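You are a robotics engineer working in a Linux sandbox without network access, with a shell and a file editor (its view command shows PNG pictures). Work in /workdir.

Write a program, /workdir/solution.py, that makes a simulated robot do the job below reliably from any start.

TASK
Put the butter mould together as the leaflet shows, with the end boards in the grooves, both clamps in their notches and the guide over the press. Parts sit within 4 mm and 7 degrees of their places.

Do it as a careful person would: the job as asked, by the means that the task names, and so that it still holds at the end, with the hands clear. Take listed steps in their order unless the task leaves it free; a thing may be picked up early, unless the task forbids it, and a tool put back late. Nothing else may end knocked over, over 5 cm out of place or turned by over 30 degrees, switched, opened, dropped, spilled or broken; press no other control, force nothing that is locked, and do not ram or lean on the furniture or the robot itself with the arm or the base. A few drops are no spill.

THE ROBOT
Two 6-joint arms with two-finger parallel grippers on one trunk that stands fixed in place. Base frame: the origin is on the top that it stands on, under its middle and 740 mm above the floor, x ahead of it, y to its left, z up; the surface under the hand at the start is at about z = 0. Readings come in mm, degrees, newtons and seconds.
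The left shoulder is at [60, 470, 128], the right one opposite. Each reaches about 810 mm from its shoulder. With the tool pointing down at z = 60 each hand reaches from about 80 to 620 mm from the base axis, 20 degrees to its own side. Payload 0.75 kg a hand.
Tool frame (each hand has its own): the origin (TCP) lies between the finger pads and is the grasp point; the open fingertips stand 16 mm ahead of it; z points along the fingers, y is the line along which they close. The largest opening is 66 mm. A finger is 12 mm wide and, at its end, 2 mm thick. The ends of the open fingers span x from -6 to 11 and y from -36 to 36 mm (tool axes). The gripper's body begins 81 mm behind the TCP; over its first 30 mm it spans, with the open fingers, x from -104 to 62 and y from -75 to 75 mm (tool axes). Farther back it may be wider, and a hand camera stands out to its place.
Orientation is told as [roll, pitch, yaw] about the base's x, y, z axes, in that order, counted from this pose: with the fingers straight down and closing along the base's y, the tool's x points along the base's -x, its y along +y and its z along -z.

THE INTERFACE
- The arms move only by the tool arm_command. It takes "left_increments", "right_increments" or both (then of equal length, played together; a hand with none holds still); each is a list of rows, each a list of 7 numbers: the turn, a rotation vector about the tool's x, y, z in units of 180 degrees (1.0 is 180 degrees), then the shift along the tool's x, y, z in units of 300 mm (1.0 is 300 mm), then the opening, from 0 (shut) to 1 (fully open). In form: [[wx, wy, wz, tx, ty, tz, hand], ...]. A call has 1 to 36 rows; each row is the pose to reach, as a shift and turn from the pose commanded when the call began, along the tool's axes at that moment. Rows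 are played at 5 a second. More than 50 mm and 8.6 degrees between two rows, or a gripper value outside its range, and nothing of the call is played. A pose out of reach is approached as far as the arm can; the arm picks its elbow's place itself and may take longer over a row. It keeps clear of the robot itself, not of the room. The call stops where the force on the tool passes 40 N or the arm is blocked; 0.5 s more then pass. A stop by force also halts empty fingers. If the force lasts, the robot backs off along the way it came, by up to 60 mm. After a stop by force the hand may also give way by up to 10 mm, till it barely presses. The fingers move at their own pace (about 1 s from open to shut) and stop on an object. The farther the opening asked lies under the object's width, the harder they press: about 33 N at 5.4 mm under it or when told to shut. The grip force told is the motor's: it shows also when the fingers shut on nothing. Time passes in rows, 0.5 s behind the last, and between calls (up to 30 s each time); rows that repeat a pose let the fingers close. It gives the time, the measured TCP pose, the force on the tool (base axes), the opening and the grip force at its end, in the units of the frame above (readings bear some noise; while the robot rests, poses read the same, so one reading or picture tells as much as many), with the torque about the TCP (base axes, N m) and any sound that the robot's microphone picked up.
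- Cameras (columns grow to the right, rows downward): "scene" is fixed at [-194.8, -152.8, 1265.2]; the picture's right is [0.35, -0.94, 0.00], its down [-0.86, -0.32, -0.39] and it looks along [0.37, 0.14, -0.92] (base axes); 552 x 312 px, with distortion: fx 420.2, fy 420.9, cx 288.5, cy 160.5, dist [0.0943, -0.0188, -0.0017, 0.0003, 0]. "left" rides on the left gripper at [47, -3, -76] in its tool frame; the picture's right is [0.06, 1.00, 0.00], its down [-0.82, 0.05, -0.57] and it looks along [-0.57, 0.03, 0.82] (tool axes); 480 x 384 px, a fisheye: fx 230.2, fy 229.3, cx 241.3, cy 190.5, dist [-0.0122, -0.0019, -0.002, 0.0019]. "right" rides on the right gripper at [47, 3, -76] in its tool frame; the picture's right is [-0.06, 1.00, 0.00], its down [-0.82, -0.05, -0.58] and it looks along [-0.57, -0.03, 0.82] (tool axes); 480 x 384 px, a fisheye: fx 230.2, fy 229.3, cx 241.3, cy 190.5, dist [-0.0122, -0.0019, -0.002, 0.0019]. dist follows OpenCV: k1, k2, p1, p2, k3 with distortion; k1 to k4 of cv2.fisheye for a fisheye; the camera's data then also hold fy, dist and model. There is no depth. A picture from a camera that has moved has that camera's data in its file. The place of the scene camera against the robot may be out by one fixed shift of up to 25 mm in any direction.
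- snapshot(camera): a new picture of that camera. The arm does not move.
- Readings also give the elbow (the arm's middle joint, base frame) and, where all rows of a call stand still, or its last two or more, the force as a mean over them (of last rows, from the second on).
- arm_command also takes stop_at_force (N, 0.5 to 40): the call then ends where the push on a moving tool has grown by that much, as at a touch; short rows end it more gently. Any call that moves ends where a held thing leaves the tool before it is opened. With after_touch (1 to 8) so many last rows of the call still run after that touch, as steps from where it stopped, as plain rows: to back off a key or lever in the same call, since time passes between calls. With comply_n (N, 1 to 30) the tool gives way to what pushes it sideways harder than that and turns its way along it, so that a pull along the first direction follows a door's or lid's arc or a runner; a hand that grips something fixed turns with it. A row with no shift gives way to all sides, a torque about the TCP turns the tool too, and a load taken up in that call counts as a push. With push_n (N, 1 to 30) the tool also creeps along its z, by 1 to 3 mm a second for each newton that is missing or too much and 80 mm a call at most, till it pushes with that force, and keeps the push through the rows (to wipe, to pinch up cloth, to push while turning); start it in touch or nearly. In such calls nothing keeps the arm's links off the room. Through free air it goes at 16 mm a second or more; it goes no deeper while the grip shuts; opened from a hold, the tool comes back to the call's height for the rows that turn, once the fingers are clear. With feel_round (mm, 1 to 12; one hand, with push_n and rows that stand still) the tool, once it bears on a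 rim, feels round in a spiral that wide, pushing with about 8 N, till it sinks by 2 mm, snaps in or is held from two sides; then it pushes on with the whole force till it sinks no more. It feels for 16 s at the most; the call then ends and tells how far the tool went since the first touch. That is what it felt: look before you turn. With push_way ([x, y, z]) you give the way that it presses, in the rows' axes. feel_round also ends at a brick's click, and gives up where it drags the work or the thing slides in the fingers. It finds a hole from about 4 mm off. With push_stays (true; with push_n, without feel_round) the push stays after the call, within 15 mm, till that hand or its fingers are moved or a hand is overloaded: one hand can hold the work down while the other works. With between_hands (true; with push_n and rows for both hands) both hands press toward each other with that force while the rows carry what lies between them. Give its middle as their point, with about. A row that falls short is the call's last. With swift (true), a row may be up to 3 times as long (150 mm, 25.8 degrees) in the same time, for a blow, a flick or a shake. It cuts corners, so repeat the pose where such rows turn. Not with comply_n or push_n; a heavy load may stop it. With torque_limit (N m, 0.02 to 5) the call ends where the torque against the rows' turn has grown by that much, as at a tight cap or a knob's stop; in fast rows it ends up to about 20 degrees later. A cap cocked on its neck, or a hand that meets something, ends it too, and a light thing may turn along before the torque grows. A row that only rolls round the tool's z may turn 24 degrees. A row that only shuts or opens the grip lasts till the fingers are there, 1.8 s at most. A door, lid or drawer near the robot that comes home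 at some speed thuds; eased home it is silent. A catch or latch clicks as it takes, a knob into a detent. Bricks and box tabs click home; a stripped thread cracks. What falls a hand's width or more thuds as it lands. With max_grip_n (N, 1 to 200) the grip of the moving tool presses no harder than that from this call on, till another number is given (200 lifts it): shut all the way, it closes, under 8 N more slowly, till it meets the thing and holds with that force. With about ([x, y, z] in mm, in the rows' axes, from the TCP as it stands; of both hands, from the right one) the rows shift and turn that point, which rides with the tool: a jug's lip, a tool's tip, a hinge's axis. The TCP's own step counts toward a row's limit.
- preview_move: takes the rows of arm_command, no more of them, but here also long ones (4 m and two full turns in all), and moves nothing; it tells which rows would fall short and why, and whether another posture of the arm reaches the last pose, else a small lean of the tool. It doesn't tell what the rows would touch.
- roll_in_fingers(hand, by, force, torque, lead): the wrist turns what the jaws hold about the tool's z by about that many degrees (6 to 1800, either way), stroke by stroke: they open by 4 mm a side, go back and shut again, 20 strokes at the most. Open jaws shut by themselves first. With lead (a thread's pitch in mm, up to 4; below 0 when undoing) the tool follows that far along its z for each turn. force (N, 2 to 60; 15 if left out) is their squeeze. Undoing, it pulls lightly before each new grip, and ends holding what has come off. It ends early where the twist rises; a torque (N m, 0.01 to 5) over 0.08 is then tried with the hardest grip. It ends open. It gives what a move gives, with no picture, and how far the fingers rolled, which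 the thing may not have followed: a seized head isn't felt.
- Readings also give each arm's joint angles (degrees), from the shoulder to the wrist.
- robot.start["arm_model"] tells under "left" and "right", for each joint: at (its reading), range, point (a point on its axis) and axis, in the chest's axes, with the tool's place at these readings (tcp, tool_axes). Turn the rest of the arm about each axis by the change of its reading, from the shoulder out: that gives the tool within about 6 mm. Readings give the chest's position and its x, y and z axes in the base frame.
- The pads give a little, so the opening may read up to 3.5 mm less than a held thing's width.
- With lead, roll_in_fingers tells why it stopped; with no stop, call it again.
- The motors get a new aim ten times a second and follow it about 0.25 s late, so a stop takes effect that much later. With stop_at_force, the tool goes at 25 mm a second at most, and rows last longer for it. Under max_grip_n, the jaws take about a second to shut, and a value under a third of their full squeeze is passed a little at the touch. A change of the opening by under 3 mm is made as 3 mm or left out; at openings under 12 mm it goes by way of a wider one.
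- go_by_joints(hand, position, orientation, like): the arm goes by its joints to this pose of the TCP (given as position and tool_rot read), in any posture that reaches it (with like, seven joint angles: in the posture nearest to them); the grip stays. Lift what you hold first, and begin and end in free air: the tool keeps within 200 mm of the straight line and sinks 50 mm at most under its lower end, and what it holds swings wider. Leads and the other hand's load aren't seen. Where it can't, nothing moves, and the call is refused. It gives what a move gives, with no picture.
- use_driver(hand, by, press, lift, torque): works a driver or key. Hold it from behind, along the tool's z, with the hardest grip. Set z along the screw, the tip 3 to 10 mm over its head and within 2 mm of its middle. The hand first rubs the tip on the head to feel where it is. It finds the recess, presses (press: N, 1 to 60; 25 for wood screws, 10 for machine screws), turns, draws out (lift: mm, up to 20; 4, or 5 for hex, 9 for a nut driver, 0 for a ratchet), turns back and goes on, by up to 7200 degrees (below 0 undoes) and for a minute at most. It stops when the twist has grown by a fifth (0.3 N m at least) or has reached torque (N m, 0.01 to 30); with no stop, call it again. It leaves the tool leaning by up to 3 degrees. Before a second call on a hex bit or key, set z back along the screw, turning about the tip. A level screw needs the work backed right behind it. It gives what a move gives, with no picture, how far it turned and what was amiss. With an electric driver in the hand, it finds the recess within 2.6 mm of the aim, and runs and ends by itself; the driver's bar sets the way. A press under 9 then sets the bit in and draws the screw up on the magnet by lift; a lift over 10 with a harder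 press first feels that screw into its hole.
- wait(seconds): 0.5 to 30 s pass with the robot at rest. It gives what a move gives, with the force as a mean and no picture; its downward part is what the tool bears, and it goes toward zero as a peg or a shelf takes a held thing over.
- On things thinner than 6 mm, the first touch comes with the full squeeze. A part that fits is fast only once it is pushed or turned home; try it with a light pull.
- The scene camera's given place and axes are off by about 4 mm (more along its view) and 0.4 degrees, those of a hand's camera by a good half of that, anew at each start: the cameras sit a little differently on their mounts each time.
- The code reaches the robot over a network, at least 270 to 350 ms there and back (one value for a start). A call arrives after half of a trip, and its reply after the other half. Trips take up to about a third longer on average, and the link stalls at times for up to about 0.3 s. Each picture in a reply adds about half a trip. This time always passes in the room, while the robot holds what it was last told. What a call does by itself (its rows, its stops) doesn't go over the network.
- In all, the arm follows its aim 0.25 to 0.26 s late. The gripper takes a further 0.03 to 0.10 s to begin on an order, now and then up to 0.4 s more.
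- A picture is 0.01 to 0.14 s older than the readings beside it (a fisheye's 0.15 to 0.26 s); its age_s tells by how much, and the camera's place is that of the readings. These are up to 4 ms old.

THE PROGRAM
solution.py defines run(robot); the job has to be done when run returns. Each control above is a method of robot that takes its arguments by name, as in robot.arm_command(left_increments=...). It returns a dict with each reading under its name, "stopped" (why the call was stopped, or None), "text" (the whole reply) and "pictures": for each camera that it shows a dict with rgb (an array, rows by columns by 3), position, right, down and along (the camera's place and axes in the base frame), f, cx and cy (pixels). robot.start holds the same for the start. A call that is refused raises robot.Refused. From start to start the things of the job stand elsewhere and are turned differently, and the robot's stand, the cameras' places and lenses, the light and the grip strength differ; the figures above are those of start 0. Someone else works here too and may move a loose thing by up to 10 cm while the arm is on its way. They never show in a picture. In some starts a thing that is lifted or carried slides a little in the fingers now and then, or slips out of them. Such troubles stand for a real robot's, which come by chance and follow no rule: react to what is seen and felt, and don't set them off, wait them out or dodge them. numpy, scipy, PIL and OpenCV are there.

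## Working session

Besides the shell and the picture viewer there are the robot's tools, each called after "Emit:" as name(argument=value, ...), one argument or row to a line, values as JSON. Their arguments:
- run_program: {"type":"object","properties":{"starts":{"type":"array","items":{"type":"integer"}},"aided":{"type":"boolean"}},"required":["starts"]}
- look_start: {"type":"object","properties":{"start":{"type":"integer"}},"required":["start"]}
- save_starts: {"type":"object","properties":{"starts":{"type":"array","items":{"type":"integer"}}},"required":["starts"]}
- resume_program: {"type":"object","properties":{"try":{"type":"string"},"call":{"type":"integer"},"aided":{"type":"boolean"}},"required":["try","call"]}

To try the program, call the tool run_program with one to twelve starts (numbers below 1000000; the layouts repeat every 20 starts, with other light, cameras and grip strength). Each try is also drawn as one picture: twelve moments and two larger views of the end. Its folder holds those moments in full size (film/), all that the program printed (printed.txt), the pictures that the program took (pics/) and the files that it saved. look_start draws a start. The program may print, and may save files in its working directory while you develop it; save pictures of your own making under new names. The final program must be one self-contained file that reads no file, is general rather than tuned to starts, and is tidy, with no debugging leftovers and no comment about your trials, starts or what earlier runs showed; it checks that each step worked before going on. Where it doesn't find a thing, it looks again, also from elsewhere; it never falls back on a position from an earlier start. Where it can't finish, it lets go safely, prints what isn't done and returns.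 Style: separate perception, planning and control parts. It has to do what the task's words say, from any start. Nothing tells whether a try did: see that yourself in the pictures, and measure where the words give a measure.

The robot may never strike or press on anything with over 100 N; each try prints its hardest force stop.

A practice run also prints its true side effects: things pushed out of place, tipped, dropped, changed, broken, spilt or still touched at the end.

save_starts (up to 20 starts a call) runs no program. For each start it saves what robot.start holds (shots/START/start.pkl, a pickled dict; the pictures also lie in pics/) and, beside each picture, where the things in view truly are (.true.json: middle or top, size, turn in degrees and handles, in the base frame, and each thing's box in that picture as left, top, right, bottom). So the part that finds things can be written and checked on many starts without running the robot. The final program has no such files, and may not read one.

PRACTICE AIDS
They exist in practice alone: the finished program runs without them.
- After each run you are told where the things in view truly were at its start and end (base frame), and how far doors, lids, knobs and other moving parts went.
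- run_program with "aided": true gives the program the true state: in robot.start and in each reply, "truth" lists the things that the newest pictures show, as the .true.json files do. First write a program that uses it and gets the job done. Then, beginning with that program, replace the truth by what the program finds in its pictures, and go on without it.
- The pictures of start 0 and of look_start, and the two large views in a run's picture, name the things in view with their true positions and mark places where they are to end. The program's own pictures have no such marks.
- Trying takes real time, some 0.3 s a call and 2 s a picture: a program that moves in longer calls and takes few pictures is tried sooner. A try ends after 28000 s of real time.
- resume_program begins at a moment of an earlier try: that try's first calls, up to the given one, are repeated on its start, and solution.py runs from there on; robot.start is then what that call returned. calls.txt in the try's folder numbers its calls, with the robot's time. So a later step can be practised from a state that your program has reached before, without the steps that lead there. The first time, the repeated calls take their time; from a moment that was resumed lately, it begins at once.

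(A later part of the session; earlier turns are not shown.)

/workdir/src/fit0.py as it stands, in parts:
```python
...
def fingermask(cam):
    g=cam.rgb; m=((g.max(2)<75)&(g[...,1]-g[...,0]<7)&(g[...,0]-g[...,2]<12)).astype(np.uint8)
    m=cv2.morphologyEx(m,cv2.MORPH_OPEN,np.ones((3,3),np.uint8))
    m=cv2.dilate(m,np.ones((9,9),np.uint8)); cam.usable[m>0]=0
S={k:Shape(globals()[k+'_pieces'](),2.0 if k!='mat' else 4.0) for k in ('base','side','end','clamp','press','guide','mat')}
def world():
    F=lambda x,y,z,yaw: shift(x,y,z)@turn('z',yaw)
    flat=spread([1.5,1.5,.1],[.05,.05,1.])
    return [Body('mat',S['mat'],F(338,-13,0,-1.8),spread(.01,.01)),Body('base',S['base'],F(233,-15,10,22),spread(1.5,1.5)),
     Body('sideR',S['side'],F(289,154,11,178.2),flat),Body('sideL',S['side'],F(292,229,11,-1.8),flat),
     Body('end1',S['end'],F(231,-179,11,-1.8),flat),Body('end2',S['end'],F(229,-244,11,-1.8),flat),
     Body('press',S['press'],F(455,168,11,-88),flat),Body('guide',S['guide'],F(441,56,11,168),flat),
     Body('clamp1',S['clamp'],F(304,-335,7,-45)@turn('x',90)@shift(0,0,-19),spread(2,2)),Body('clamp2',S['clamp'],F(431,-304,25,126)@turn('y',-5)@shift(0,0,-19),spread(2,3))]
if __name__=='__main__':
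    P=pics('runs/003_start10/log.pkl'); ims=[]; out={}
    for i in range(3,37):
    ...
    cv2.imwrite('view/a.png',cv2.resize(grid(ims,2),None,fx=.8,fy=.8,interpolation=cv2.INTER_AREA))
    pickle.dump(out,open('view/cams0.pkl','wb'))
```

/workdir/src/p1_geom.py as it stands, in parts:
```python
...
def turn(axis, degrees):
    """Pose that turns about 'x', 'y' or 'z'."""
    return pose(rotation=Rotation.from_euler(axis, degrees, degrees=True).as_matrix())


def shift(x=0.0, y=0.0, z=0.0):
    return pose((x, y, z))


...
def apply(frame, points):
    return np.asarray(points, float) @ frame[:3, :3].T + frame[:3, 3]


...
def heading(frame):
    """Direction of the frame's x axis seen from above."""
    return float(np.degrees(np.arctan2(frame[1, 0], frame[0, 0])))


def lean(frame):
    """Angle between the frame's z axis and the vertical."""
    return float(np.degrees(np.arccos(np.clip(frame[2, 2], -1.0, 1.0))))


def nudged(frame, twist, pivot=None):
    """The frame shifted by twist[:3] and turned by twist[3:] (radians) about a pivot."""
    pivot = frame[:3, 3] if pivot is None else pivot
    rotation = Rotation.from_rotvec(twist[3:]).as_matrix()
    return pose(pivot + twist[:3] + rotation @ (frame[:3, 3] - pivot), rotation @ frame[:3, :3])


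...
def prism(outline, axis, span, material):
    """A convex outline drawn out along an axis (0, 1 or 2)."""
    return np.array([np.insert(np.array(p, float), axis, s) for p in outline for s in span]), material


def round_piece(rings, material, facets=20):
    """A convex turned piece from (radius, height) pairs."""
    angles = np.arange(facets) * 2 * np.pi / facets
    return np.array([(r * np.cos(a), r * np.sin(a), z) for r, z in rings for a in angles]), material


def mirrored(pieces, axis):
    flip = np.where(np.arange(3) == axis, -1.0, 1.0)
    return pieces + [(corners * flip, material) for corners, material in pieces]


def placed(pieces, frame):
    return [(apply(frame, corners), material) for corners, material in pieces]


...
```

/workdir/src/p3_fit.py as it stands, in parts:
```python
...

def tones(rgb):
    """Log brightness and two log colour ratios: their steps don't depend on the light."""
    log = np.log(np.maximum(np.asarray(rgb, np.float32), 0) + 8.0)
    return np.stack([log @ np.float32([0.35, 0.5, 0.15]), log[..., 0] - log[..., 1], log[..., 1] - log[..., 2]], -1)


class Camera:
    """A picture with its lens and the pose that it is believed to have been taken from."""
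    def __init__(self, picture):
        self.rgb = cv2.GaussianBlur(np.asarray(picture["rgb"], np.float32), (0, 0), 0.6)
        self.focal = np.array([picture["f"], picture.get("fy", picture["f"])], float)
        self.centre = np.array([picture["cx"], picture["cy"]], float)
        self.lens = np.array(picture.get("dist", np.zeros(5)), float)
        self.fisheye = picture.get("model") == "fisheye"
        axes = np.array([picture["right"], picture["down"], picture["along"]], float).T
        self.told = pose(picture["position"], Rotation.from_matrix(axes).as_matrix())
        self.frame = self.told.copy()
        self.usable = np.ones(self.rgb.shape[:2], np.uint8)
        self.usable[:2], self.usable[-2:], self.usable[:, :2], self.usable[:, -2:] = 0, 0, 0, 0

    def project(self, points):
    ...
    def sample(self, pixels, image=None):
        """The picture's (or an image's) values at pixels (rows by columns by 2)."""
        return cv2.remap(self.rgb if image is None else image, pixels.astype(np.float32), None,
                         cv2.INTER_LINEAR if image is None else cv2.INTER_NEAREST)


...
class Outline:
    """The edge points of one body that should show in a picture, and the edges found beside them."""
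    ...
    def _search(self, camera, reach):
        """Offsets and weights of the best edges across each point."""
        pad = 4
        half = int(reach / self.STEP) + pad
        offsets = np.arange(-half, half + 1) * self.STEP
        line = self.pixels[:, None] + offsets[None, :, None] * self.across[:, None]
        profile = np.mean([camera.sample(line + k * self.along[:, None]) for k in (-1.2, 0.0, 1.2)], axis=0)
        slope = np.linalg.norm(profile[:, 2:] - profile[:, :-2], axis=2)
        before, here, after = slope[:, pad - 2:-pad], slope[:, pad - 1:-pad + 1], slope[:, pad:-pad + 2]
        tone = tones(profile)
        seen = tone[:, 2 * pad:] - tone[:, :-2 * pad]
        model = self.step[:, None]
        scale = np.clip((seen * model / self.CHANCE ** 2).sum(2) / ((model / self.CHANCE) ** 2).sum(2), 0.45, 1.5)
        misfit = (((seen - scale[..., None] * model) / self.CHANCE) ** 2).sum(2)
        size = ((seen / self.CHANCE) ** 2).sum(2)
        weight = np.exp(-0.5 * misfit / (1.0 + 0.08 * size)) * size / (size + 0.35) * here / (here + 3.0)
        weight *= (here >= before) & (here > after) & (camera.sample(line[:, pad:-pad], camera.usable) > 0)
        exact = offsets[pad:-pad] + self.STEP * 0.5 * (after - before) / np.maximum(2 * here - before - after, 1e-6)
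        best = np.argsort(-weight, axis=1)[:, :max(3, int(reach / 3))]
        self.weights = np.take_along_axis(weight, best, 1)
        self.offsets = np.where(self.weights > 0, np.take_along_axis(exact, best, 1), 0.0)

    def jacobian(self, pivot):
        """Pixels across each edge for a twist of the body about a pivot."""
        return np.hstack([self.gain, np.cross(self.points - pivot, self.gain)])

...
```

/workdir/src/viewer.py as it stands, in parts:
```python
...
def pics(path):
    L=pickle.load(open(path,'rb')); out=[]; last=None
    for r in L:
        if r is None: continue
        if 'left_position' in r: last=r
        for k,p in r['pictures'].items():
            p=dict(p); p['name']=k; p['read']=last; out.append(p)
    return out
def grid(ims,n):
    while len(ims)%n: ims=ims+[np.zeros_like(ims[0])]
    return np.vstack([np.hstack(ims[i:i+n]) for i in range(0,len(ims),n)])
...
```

View /workdir/view/a.png

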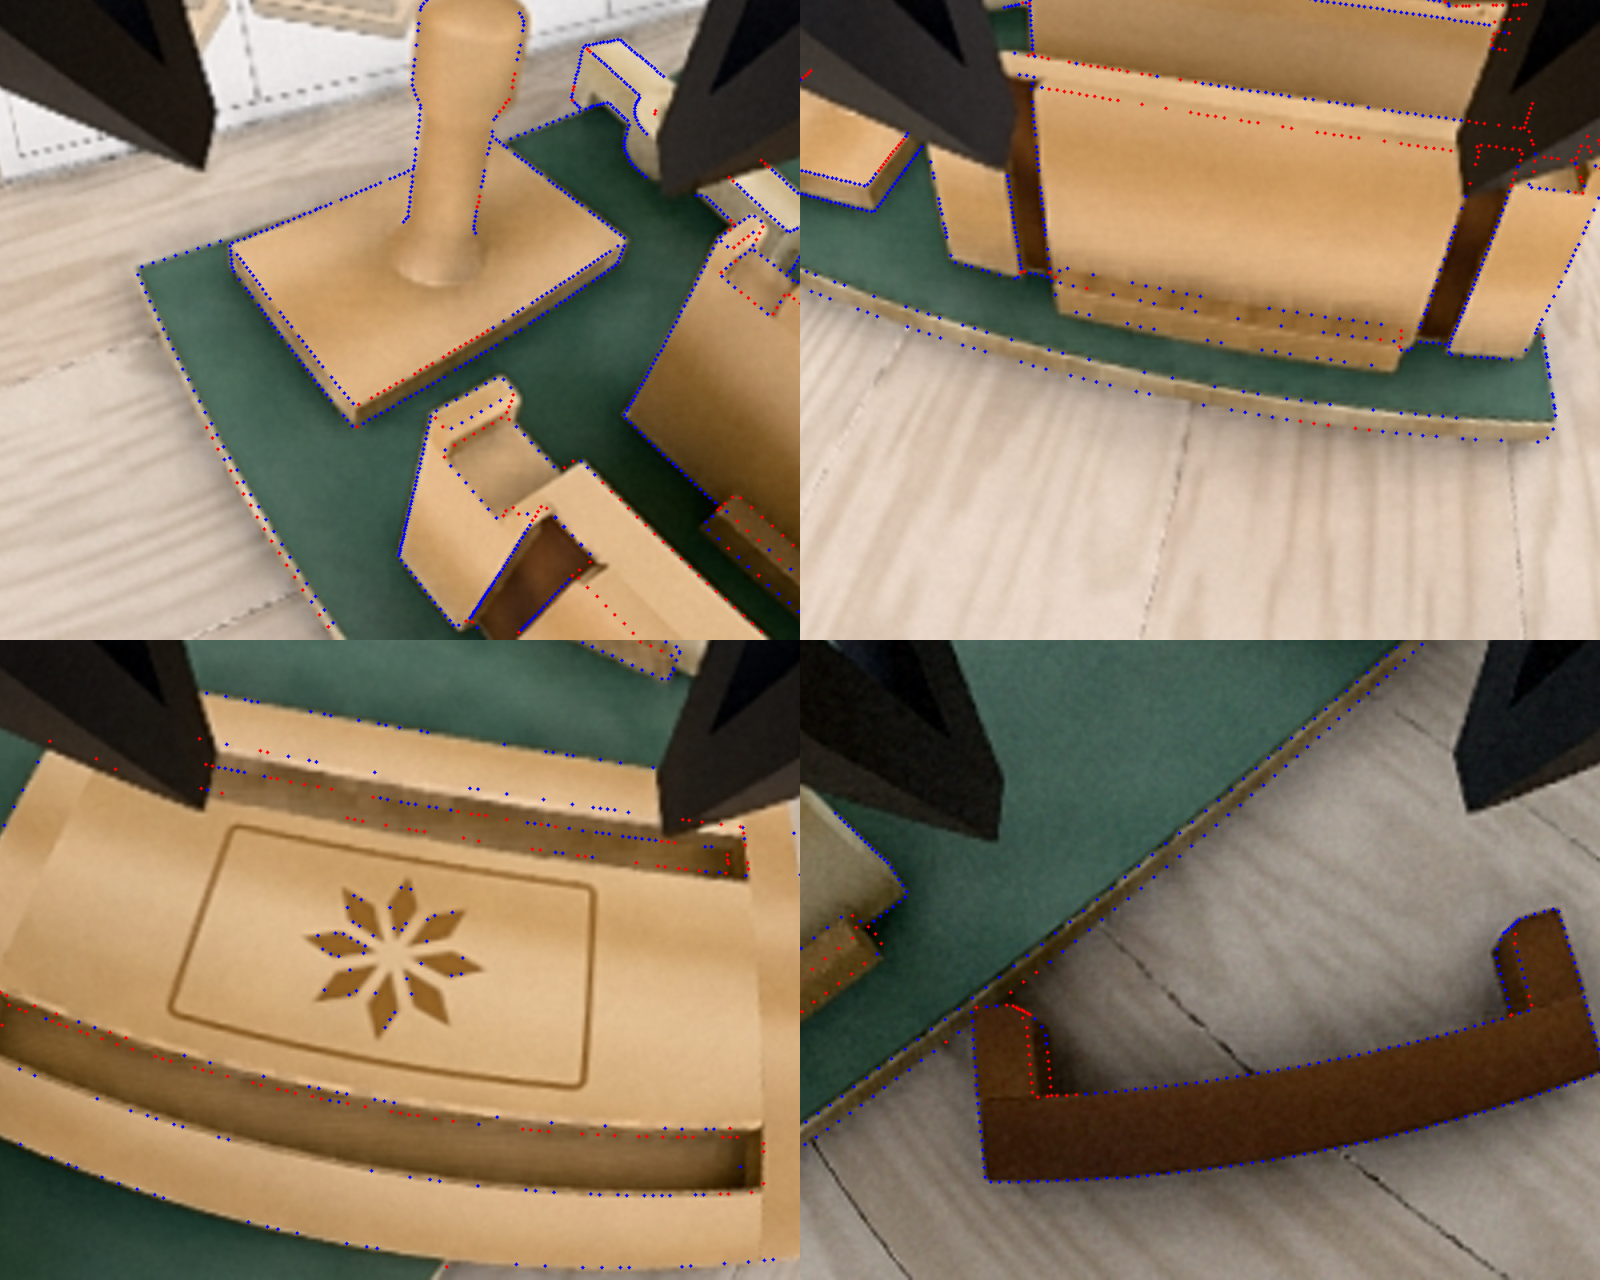

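```bash
cd /workdir; cat > src/bundle.py <<'EOF'
import sys; sys.path.insert(0,'src')
exec(open('src/fit0.py').read().split("if __name__")[0])
def bundle(P,cams,W,iters=5,report=True):
    C={}
    for i in cams:
        C[i]=Camera(P[i]); fingermask(C[i]); C[i].frame=cams[i].copy()
    keys={}; off={}
    names={id(s):k for k,s in S.items()}
    for it in range(iters):
        rows=[]
        for ci,(i,cam) in enumerate(C.items()):
            for bi,b in enumerate(W):
                o=Outline(cam,b,W,4,limit=900)
                if not o.count: continue
                n=b.shape.normals[o.index]; pl=b.shape.points[o.index]; t=b.shape.tangents[o.index]
                A=np.linalg.inv(np.concatenate([n,t[:,None]],1))  # delta=A@[d1,d2,0]
                g=np.einsum('ij,ijk->ik',o.gain@b.frame[:3,:3],A)[:,:2]
                K=[]
                for j in range(o.count):
                    kk=[]
                    for s in (0,1):
                        nn=n[j,s]; d=nn@pl[j]; nm=names[id(b.shape)]
                        if b.shape.curved[o.index[j]] or (abs(nn[2])<.99 and abs(nn[0])>.05 and abs(nn[1])>.05): key=(nm,'round',round(float(nn[2]),1),round(float(np.hypot(*pl[j,:2])/2))*2, round(float(pl[j,2]/25)))
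                        else:
                            m=np.array([np.sign(pl[j,0]),np.sign(pl[j,1]) if nm not in('side','mat') else 1,1]) if nm!='mat' else np.ones(3)
                            key=(nm,tuple(np.round(nn*m,1)+0.0),round(float(d),1))
                        kk.append(keys.setdefault(key,len(keys)))
                    K.append(kk)
                rows.append((ci,bi,o.jacobian(b.middle),-o.jacobian(cam.frame[:3,3]),g,np.array(K),o.offsets,o.weights))
        nc,nb,nk=6*len(C),6*len(W),len(keys); N=nc+nb+nk
        import scipy.sparse as sp
        I=[];J=[];V=[];r0=0
        for ci,bi,Jb,Jc,g,K,_,_ in rows:
            m=len(g); cols=np.hstack([np.tile(np.arange(6)+6*ci,(m,1)),np.tile(np.arange(6)+nc+6*bi,(m,1)),K+nc+nb])
            I.append(np.repeat(np.arange(m)+r0,14)); J.append(cols.ravel()); V.append(np.hstack([Jc,Jb,g]).ravel()); r0+=m
        Jm=sp.csr_matrix((np.concatenate(V),(np.concatenate(I),np.concatenate(J))),shape=(r0,N))
        O=np.vstack([r[6] for r in rows]); Wt=np.vstack([r[7] for r in rows])
        pri=np.concatenate([np.tile([1e-2]*3+[100]*3,len(C))]+[1/np.diag(b.doubt)*30 for b in W]+[np.full(nk,8.0)])
        for k,v in keys.items():
            if k[0]=='mat' and k[2] in (154.5,269.5,11.0): pri[nc+nb+v]=3000
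            if k[0] in('base','side','end','clamp','press','guide') and k[1]==(0,0,-1) and k[2]==0: pri[nc+nb+v]=3000
        x=np.zeros(N)
        for w in (1.5,1.2,1,1,.8,.7,.6,.6):
            ms=O-(Jm@x)[:,None]; near=Wt*np.exp(-.5*(ms/w)**2); sh=near/(near.sum(1,keepdims=True)+.06)
            H=(Jm.T@sp.diags(sh.sum(1))@Jm).toarray()+np.diag(pri)
            x+=np.linalg.solve(H,Jm.T@(sh*ms).sum(1)-pri*x)
        for ci,cam in enumerate(C.values()): cam.frame=nudged(cam.frame,x[6*ci:6*ci+6])
        for bi,b in enumerate(W): b.frame=nudged(b.frame,x[nc+6*bi:nc+6*bi+6],b.middle)
        print(it,'rms',np.sqrt((sh*ms**2).sum()/sh.sum()),'inl',sh.sum()/len(sh))
    if report:
        d=np.diag(H)
        for k,v in sorted(keys.items(),key=lambda kv:str(kv[0])):
            if d[nc+nb+v]-pri[nc+nb+v]>40 and abs(x[nc+nb+v])>.12: print(k[0],k[1] if k[1]=='round' else [float(a) for a in k[1]],*k[2:],'%+.2f'%x[nc+nb+v],int(d[nc+nb+v]))
        for b in W: print(b.name,np.round(b.middle,1),round(heading(b.frame),2),round(lean(b.frame),2))
    return C
if __name__=='__main__':
    P=pics('runs/003_start10/log.pkl'); cams=pickle.load(open('view/cams0.pkl','rb')); W=world()
    try:
        cams,fr=pickle.load(open('view/cams1.pkl','rb'))
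        for b,f in zip(W,fr): b.frame=f
    except FileNotFoundError: pass
    C=bundle(P,cams,W,4)
    pickle.dump(({i:c.frame for i,c in C.items()},[b.frame for b in W]),open('view/cams1.pkl','wb'))
EOF
python3 src/bundle.py
cat > src/ortho.py <<'EOF'
exec(open('src/fit0.py').read().split("if __name__")[0])
P=pics('runs/003_start10/log.pkl'); cams,fr=pickle.load(open('view/cams1.pkl','rb')); W=world(); B={b.name:f for b,f in zip(W,fr)}
def ortho(i,name,axis,val,ur,vr,s=10):
    cam=Camera(P[i]); cam.frame=cams[i]
    u,v=np.meshgrid(np.arange(ur[0],ur[1],1/s),np.arange(vr[1],vr[0],-1/s))
    X=np.insert(np.stack([u,v],-1),axis,val,axis=-1)
    m=cam.project(apply(B[name],X)).astype(np.float32)
    im=cv2.remap(np.ascontiguousarray(P[i]['rgb'][...,::-1]),m,None,cv2.INTER_CUBIC)
    ov=im.copy()
    for a in range(int(np.ceil(ur[0]/5))*5,ur[1],5):
        x=int((a-ur[0])*s); cv2.line(ov,(x,0),(x,9999),(255,0,0),1)
        if a%10==0: cv2.putText(im,str(a),(x+2,12),0,.45,(0,0,255),1); cv2.putText(ov,str(a),(x+2,12),0,.45,(0,0,255),1)
    for a in range(int(np.ceil(vr[0]/5))*5,vr[1],5):
        y=int((vr[1]-a)*s); cv2.line(ov,(0,y),(9999,y),(255,0,0),1)
        if a%10==0: cv2.putText(im,str(a),(2,y-2),0,.45,(0,0,255),1); cv2.putText(ov,str(a),(2,y-2),0,.45,(0,0,255),1)
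    return cv2.addWeighted(im,.7,ov,.3,0)
EOF
python3 - <<'EOF'
exec(open('src/ortho.py').read())
ims=[ortho(13,'sideL',1,7,(45,95),(45,85)),ortho(14,'sideL',1,7,(-95,-45),(45,85)),ortho(4,'sideL',1,7,(45,95),(45,85)),
ortho(10,'sideL',2,74,(45,95),(-20,20)),ortho(26,'clamp1',1,7,(25,75),(-2,38)),ortho(26,'clamp1',1,7,(-75,-25),(-2,38)),
ortho(7,'guide',1,-10,(15,65),(-5,35)),ortho(23,'base',2,24,(60,110),(25,65)),ortho(20,'base',2,24,(0,50),(-4,36))]
cv2.imwrite('view/a.png',grid(ims,3))
EOF
```

```text
0 rms 0.41032610110421974 inl 0.7230050143829013
1 rms 0.3998969898962823 inl 0.7492156249535308
2 rms 0.39092401535113186 inl 0.7584381438324788
3 rms 0.3906475153263181 inl 0.758702140784935
base round -0.0 18 1 +0.33 123
base round -0.0 6 1 +0.15 108
base round 0.0 14 1 +0.19 142
base round 0.0 16 1 +0.32 144
base [-1.0, 0.0, 0.0] -91.0 -0.17 276
base [0.0, -1.0, 0.0] -35.0 +1.02 445
base [0.0, -1.0, 0.0] -51.0 +0.24 1576
base [0.0, 0.0, -1.0] -12.0 -6.09 184
base [0.0, 0.0, 1.0] 12.0 +5.66 179
base [0.0, 0.0, 1.0] 24.0 -2.64 2266
base [0.0, 1.0, 0.0] 35.0 -1.10 1582
base [0.0, 1.0, 0.0] 68.0 +0.27 2186
base [1.0, 0.0, 0.0] 108.0 +0.36 1514
base [1.0, 0.0, 0.0] 91.0 -1.41 48
clamp [-0.8, 0.0, -0.6] -43.2 +0.94 86
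clamp [-1.0, 0.0, 0.0] -51.0 +1.24 225
clamp [0.0, 0.0, -1.0] -20.0 -0.26 589
clamp [0.0, 0.0, 1.0] 38.0 -0.27 869
clamp [0.0, 1.0, 0.0] 7.0 -0.33 1108
clamp [1.0, 0.0, 0.0] 63.0 -0.23 555
end [0.0, 0.0, 1.0] 65.0 -0.27 696
end [1.0, 0.0, 0.0] 39.0 +0.36 794
guide round -0.0 24 0 +0.41 230
guide round -0.0 24 1 +0.31 448
guide round 0.0 16 0 -0.20 116
guide round 0.0 16 1 +0.84 393
guide [0.0, 0.0, -1.0] -12.0 -0.15 153
guide [0.0, 0.0, -1.0] -14.0 +1.79 88
guide [0.0, 0.0, 1.0] 28.0 -0.71 809
guide [0.0, 1.0, 0.0] 10.0 +1.00 1226
guide [1.0, 0.0, 0.0] 62.0 +0.16 380
mat [-1.0, 0.0, 0.0] 125.0 +0.39 57
mat [-1.0, 0.0, 0.0] 155.0 +0.18 173
mat [0.0, -1.0, 0.0] -151.0 +1.73 217
mat [0.0, -1.0, 0.0] -173.0 -0.14 101
mat [0.0, -1.0, 0.0] -226.0 +1.04 117
mat [0.0, -1.0, 0.0] 182.0 +2.21 58
mat [0.0, -1.0, 0.0] 247.0 +2.35 91
mat [0.0, -1.0, 0.0] 270.0 +0.50 313
mat [0.0, 0.0, -1.0] -10.0 +1.83 236
mat [0.0, 0.0, -1.0] -11.0 +0.86 147
mat [0.0, 0.0, -1.0] 0.0 +0.90 181
mat [0.0, 0.0, 1.0] 10.0 -0.94 53
mat [0.0, 0.0, 1.0] 23.0 -0.60 242
mat [0.0, 1.0, 0.0] -158.0 +0.63 61
mat [0.0, 1.0, 0.0] 157.0 +2.17 56
mat [0.0, 1.0, 0.0] 179.0 +1.81 91
mat [0.0, 1.0, 0.0] 232.0 +1.29 92
mat [0.0, 1.0, 0.0] 254.0 +2.21 132
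mat [0.0, 1.0, 0.0] 270.0 +0.75 214
mat [1.0, 0.0, 0.0] -5.0 -0.15 55
mat [1.0, 0.0, 0.0] -75.0 -0.39 55
mat [1.0, 0.0, 0.0] 155.0 +0.18 161
press round -0.0 12 4 +0.83 121
press round -0.4 12 3 +1.09 90
press round 0.0 10 1 -0.35 129
press round 0.0 10 2 -0.50 267
press round 0.0 12 3 +0.71 202
press round 0.6 12 4 +0.75 104
press [0.0, 0.0, 1.0] 12.0 -0.90 563
side [-1.0, 0.0, 0.0] -55.0 +0.42 254
side [-1.0, 0.0, 0.0] -67.0 +0.80 185
side [-1.0, 0.0, 0.0] -86.0 +1.19 221
side [0.0, 0.0, 1.0] 66.0 -0.46 301
side [0.0, 0.0, 1.0] 74.0 -0.55 1679
side [0.0, 1.0, 0.0] 3.0 -0.37 727
side [0.0, 1.0, 0.0] 7.0 +0.29 2491
side [1.0, 0.0, 0.0] 55.0 -0.26 659
side [1.0, 0.0, 0.0] 67.0 -0.63 894
side [1.0, 0.0, 0.0] 70.0 -0.15 238
side [1.0, 0.0, 0.0] 86.0 -0.90 170
side [1.0, 0.0, 0.0] 90.0 +0.57 1191
mat [338.  -13.   11.5] -1.8 0.01
base [233.1 -16.   24. ] 22.06 1.16
sideR [287.8 154.2  48.1] 178.24 0.01
sideL [290.2 229.3  48. ] -1.8 0.0
end1 [ 232.1 -180.6   43.6] -1.88 0.01
end2 [ 230.  -245.5   43.5] -1.85 0.01
press [454.6 168.9  61.2] -87.82 0.03
guide [441.6  56.6  24.9] 168.25 0.01
clamp1 [ 305.9 -336.8    6.9] -35.97 90.5
clamp2 [ 433.4 -305.1   24.8] 126.75 5.32
```

View /workdir/view/a.png

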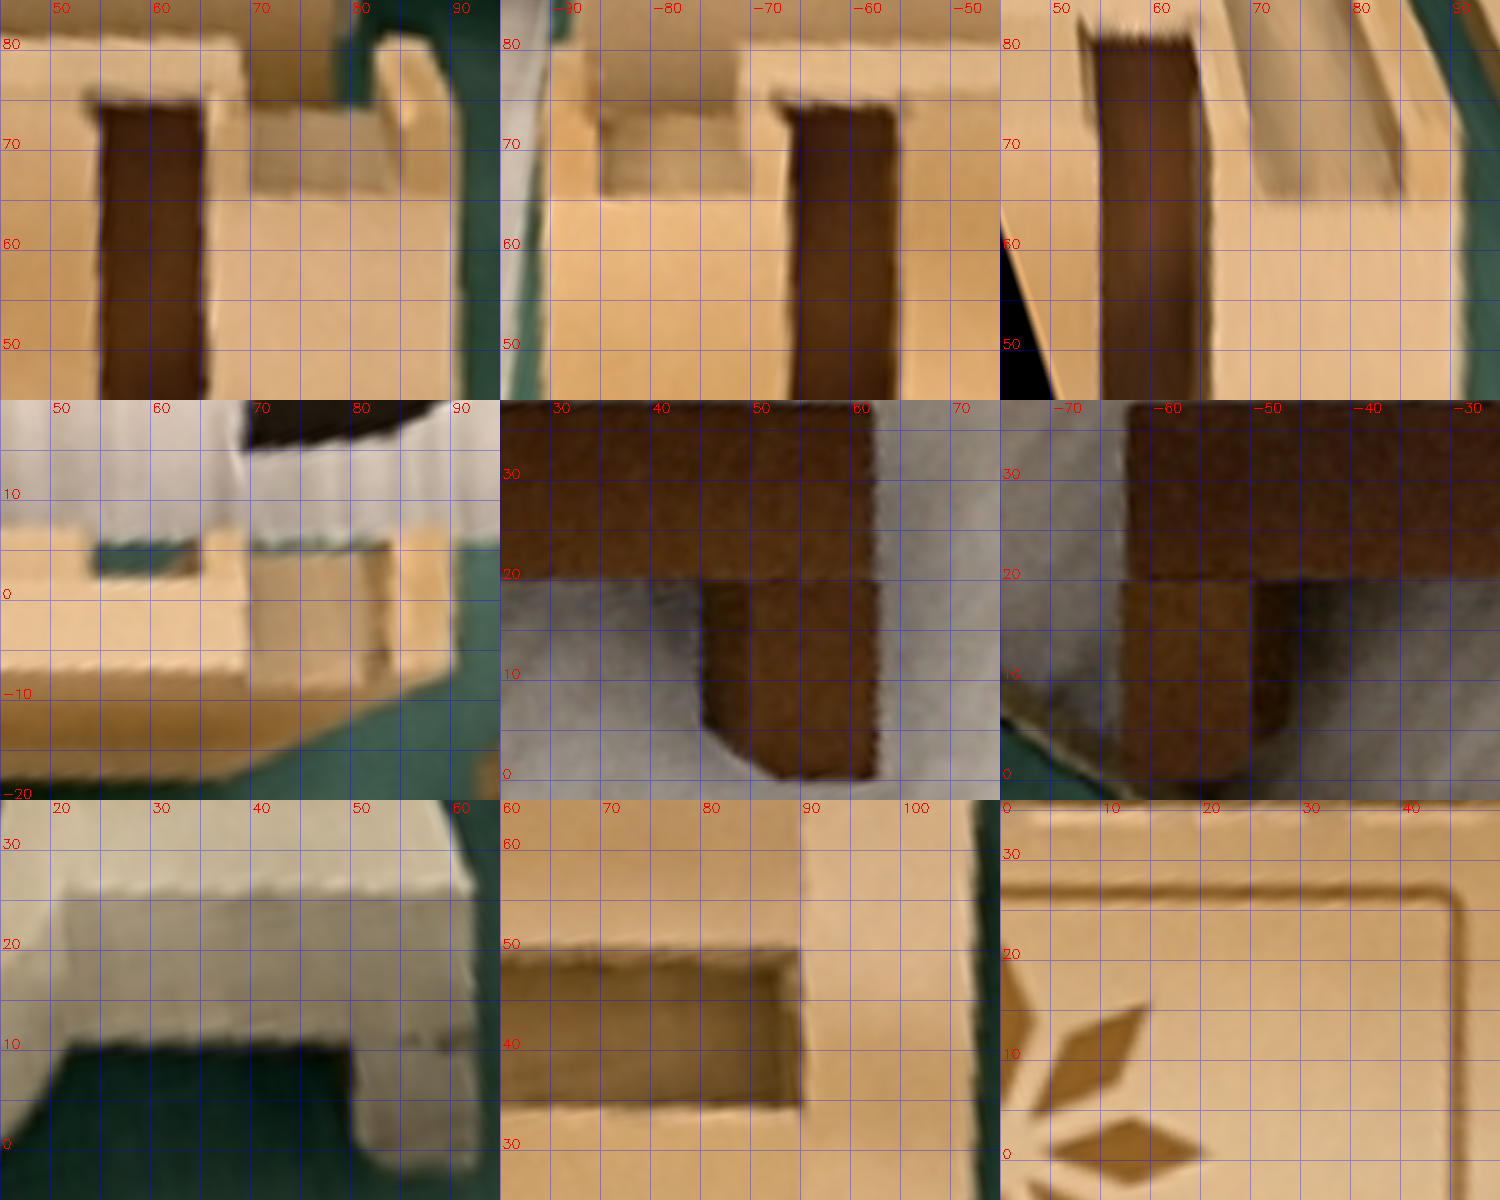

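```bash
cd /workdir; cat > src/shapes0.py <<'EOF'
MAT_TOP=11.0
def base_pieces():
    H,F,sx,y0,y1,c,d=24,12,90.5,34.5,49.5,1.5,3
    pieces=[box((-108,108),(-68,68),(0,F),'wood'),prism([(-y0,F),(y0,F),(y0,H-d),(y0-c,H),(c-y0,H),(-y0,H-d)],0,(-sx,sx),'wood')]
    pieces+=mirrored([prism([(y1,F),(68,F),(68,H),(y1+c,H),(y1,H-d)],0,(-sx,sx),'wood'),box((-sx,sx),(y0,y1),(F-1,F+.02),'slot')],1)
    pieces+=mirrored([box((sx,108),(-68,68),(F,H),'wood')],0)
    for k in range(8):
        pieces+=placed([prism([(4,0),(13,3.4),(21.5,0),(13,-3.4)],2,(H-1,H+.02),'print')],turn('z',45*k))
    return pieces
def side_pieces():
    H,N=74,66
    half=[box((54.5,65.5),(-7,2.5),(0,H),'wood'),box((54.5,65.5),(2,2.52),(0.02,H-.02),'groove'),box((65.5,69.5),(-7,7),(0,H),'wood'),box((69.5,84.5),(-7,7),(0,N),'wood'),box((84.5,90),(-7,7),(0,H),'wood')]
    return [box((-54.5,54.5),(-7,7),(0,H),'wood')]+mirrored(half,0)
def end_pieces(): return [box((-39,39),(-5,5),(0,65),'pale')]
def clamp_pieces():
    return [box((-63,63),(-7,7),(20,38),'dark')]+mirrored([prism([(49.5,20),(63,20),(63,0),(52.5,0),(49.5,5)],1,(-7,7),'dark')],0)
def press_pieces():
    return [box((-54,54),(-34,34),(0,12),'wood'),round_piece([(14,12),(9.5,22)],'wood'),round_piece([(9.5,22),(9.5,68)],'wood'),round_piece([(9.5,66),(13.5,72),(13.5,94),(9,99),(3,100)],'wood')]
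def guide_pieces():
    n=24; a=np.pi*2/n
    ring=[placed([prism([(15.5,0),(24,0),(24*np.cos(a),24*np.sin(a)),(15.5*np.cos(a),15.5*np.sin(a))],2,(12,28),'pale')],turn('z',360/n*k))[0] for k in range(n)]
    return ring+mirrored([box((20,62),(-11,11),(12,28),'pale'),prism([(50,12),(62,12),(62,0),(53,0),(50,4)],1,(-11,11),'pale')],0)
def mat_pieces():
    p=[box((-155,155),(-270,270),(0,10),'rack'),box((-154.5,154.5),(-269.5,269.5),(10,11),'felt')]
    for y in (165,240):
        p+=placed(mirrored([box((-50,50),(7.5,15.5),(11,23),'rack')],1),shift(-55,y))
    for y in (-170,-235):
        p+=placed(mirrored([box((-25,25),(5.5,13.5),(11,23),'rack')],1),shift(-100,y))
    return p
EOF
python3 - <<'EOF'
import re
s=open('src/p3_fit.py').read()
s=s.replace('''        self.rgb = cv2.GaussianBlur(np.asarray(picture["rgb"], np.float32), (0, 0), 0.6)
''','''        self.light = cv2.GaussianBlur((np.asarray(picture["rgb"], np.float32) / 255) ** GAMMA, (0, 0), 0.6)
        self.rgb = 255 * self.light ** (1 / GAMMA)
''')
s=s.replace('''        """The picture's (or an image's) values at pixels (rows by columns by 2)."""
        return cv2.remap(self.rgb if image is None else image''','''        """The amount of light (or an image's values) at pixels (rows by columns by 2)."""
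        return cv2.remap(self.light if image is None else image''')
s=s.replace("tone = tones(profile)","tone = tones(255 * profile ** (1 / GAMMA))")
s=s.replace(" * here / (here + 3.0)"," * here / (here + 0.03 * profile[:, pad:-pad].mean(2) + 0.002)")
s=s.replace("def tones(rgb):","GAMMA = 2.2\n\n\ndef tones(rgb):")
open('src/p3_fit.py','w').write(s)
s=open('src/bundle.py').read()
s=s.replace("""            if k[0] in('base','side','end','clamp','press','guide') and k[1]==(0,0,-1) and k[2]==0: pri[nc+nb+v]=3000""","""            if k[1]==(0,0,1) and (k[0],k[2]) in (('base',24),('side',74),('end',65),('clamp',38),('guide',28)): pri[nc+nb+v]=30000""")
s=s.replace("[1/np.diag(b.doubt)*30 for b in W]","[1/np.diag(b.doubt)*(1 if b.name!='mat' else 100) for b in W]")
open('src/bundle.py','w').write(s)
EOF
python3 src/bundle.py | grep -v '^mat \['; python3 - <<'EOF'
exec(open('src/ortho.py').read())
ims=[ortho(13,'sideL',1,7,(45,95),(45,85)),ortho(7,'guide',1,-11,(15,65),(-5,35)),ortho(23,'base',2,24,(60,110),(25,65)),
ortho(23,'base',2,24,(60,110),(-65,-25)),ortho(20,'base',2,24,(60,110),(25,65)),ortho(22,'base',2,24,(-110,-60),(-65,-25)),
ortho(24,'base',1,68,(60,110),(-5,35)),ortho(5,'press',0,-54,(-45,5),(-5,35)),ortho(31,'end2',1,-5,(0,50),(-5,35))]
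cv2.imwrite('view/a.png',grid(ims,3))
EOF
```

```text
0 rms 0.3693718157466029 inl 0.7578696928690133
1 rms 0.3596449913792027 inl 0.7590017457326556
2 rms 0.36018913775866124 inl 0.7593008978128257
3 rms 0.3599145784334235 inl 0.7593234283433739
base round -0.0 10 1 +0.13 145
base round -0.0 16 1 +0.24 131
base round -0.0 18 1 +0.27 251
base round -0.0 6 1 +0.18 84
base round 0.0 8 1 +0.12 118
base [-1.0, 0.0, 0.0] -90.5 -0.46 239
base [0.0, -0.9, 0.4] -34.9 +0.21 492
base [0.0, -1.0, 0.0] -34.5 +1.86 339
base [0.0, -1.0, 0.0] -49.5 -2.41 410
base [0.0, 0.0, -1.0] -12.0 -0.95 123
base [0.0, 0.0, -1.0] 0.0 -2.37 217
base [0.0, 0.0, 1.0] 12.0 +0.80 126
base [0.0, 0.9, 0.4] 40.2 +0.26 321
base [0.0, 1.0, 0.0] 34.5 -1.84 355
base [0.0, 1.0, 0.0] 49.5 +2.44 404
base [0.0, 1.0, 0.0] 68.0 -0.16 1852
base [1.0, 0.0, 0.0] 90.5 +1.43 66
clamp [-0.9, 0.0, -0.5] -45.0 +0.19 104
clamp [0.0, 0.0, -1.0] -20.0 -0.35 582
clamp [1.0, 0.0, 0.0] 63.0 -0.22 555
end [0.0, 0.0, -1.0] 0.0 -1.91 68
end [1.0, 0.0, 0.0] 39.0 +0.20 805
guide round 0.0 16 0 -0.93 100
guide round 0.0 16 1 +0.16 384
guide [0.0, 0.0, -1.0] -12.0 -1.07 221
guide [0.0, 1.0, 0.0] 11.0 -0.19 1213
guide [1.0, 0.0, 0.0] 62.0 -0.14 386
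press round -0.0 10 1 +0.17 130
press round -0.0 14 3 +0.32 244
press round -0.5 12 3 +0.52 54
press round -0.5 14 3 +0.53 53
press round 0.0 14 4 +0.49 170
press round 0.7 12 4 +0.63 54
press round 0.7 14 4 +0.70 162
press [0.0, 0.0, -1.0] 0.0 -1.64 230
press [0.0, 0.0, 1.0] 12.0 -0.47 577
press [0.0, 1.0, 0.0] 34.0 -0.26 1039
press [1.0, 0.0, 0.0] 54.0 -0.15 743
side [-1.0, 0.0, 0.0] -54.5 +0.29 246
side [-1.0, 0.0, 0.0] -65.5 -0.61 185
side [-1.0, 0.0, 0.0] -84.5 +0.18 253
side [0.0, 0.0, -1.0] 0.0 -1.54 174
side [0.0, 1.0, 0.0] 2.5 -0.13 719
side [1.0, 0.0, 0.0] 54.5 -0.19 593
side [1.0, 0.0, 0.0] 65.5 +1.13 827
side [1.0, 0.0, 0.0] 84.5 +0.18 175
side [1.0, 0.0, 0.0] 90.0 +0.22 1210
base [233.2 -15.7  22.2] 22.05 1.09
sideR [287.7 153.8  48.3] 178.24 0.13
sideL [290.2 228.9  48.1] -1.79 0.11
end1 [ 232.3 -180.    43.8] -1.85 0.05
end2 [ 230.3 -245.1   43.8] -1.89 0.06
press [453.9 168.7  61.7] -87.85 0.24
guide [441.2  56.7  24.9] 168.25 0.12
clamp1 [ 306.1 -336.1    7.3] -35.92 90.12
clamp2 [ 433.3 -304.3   24.9] 126.8 5.4
```

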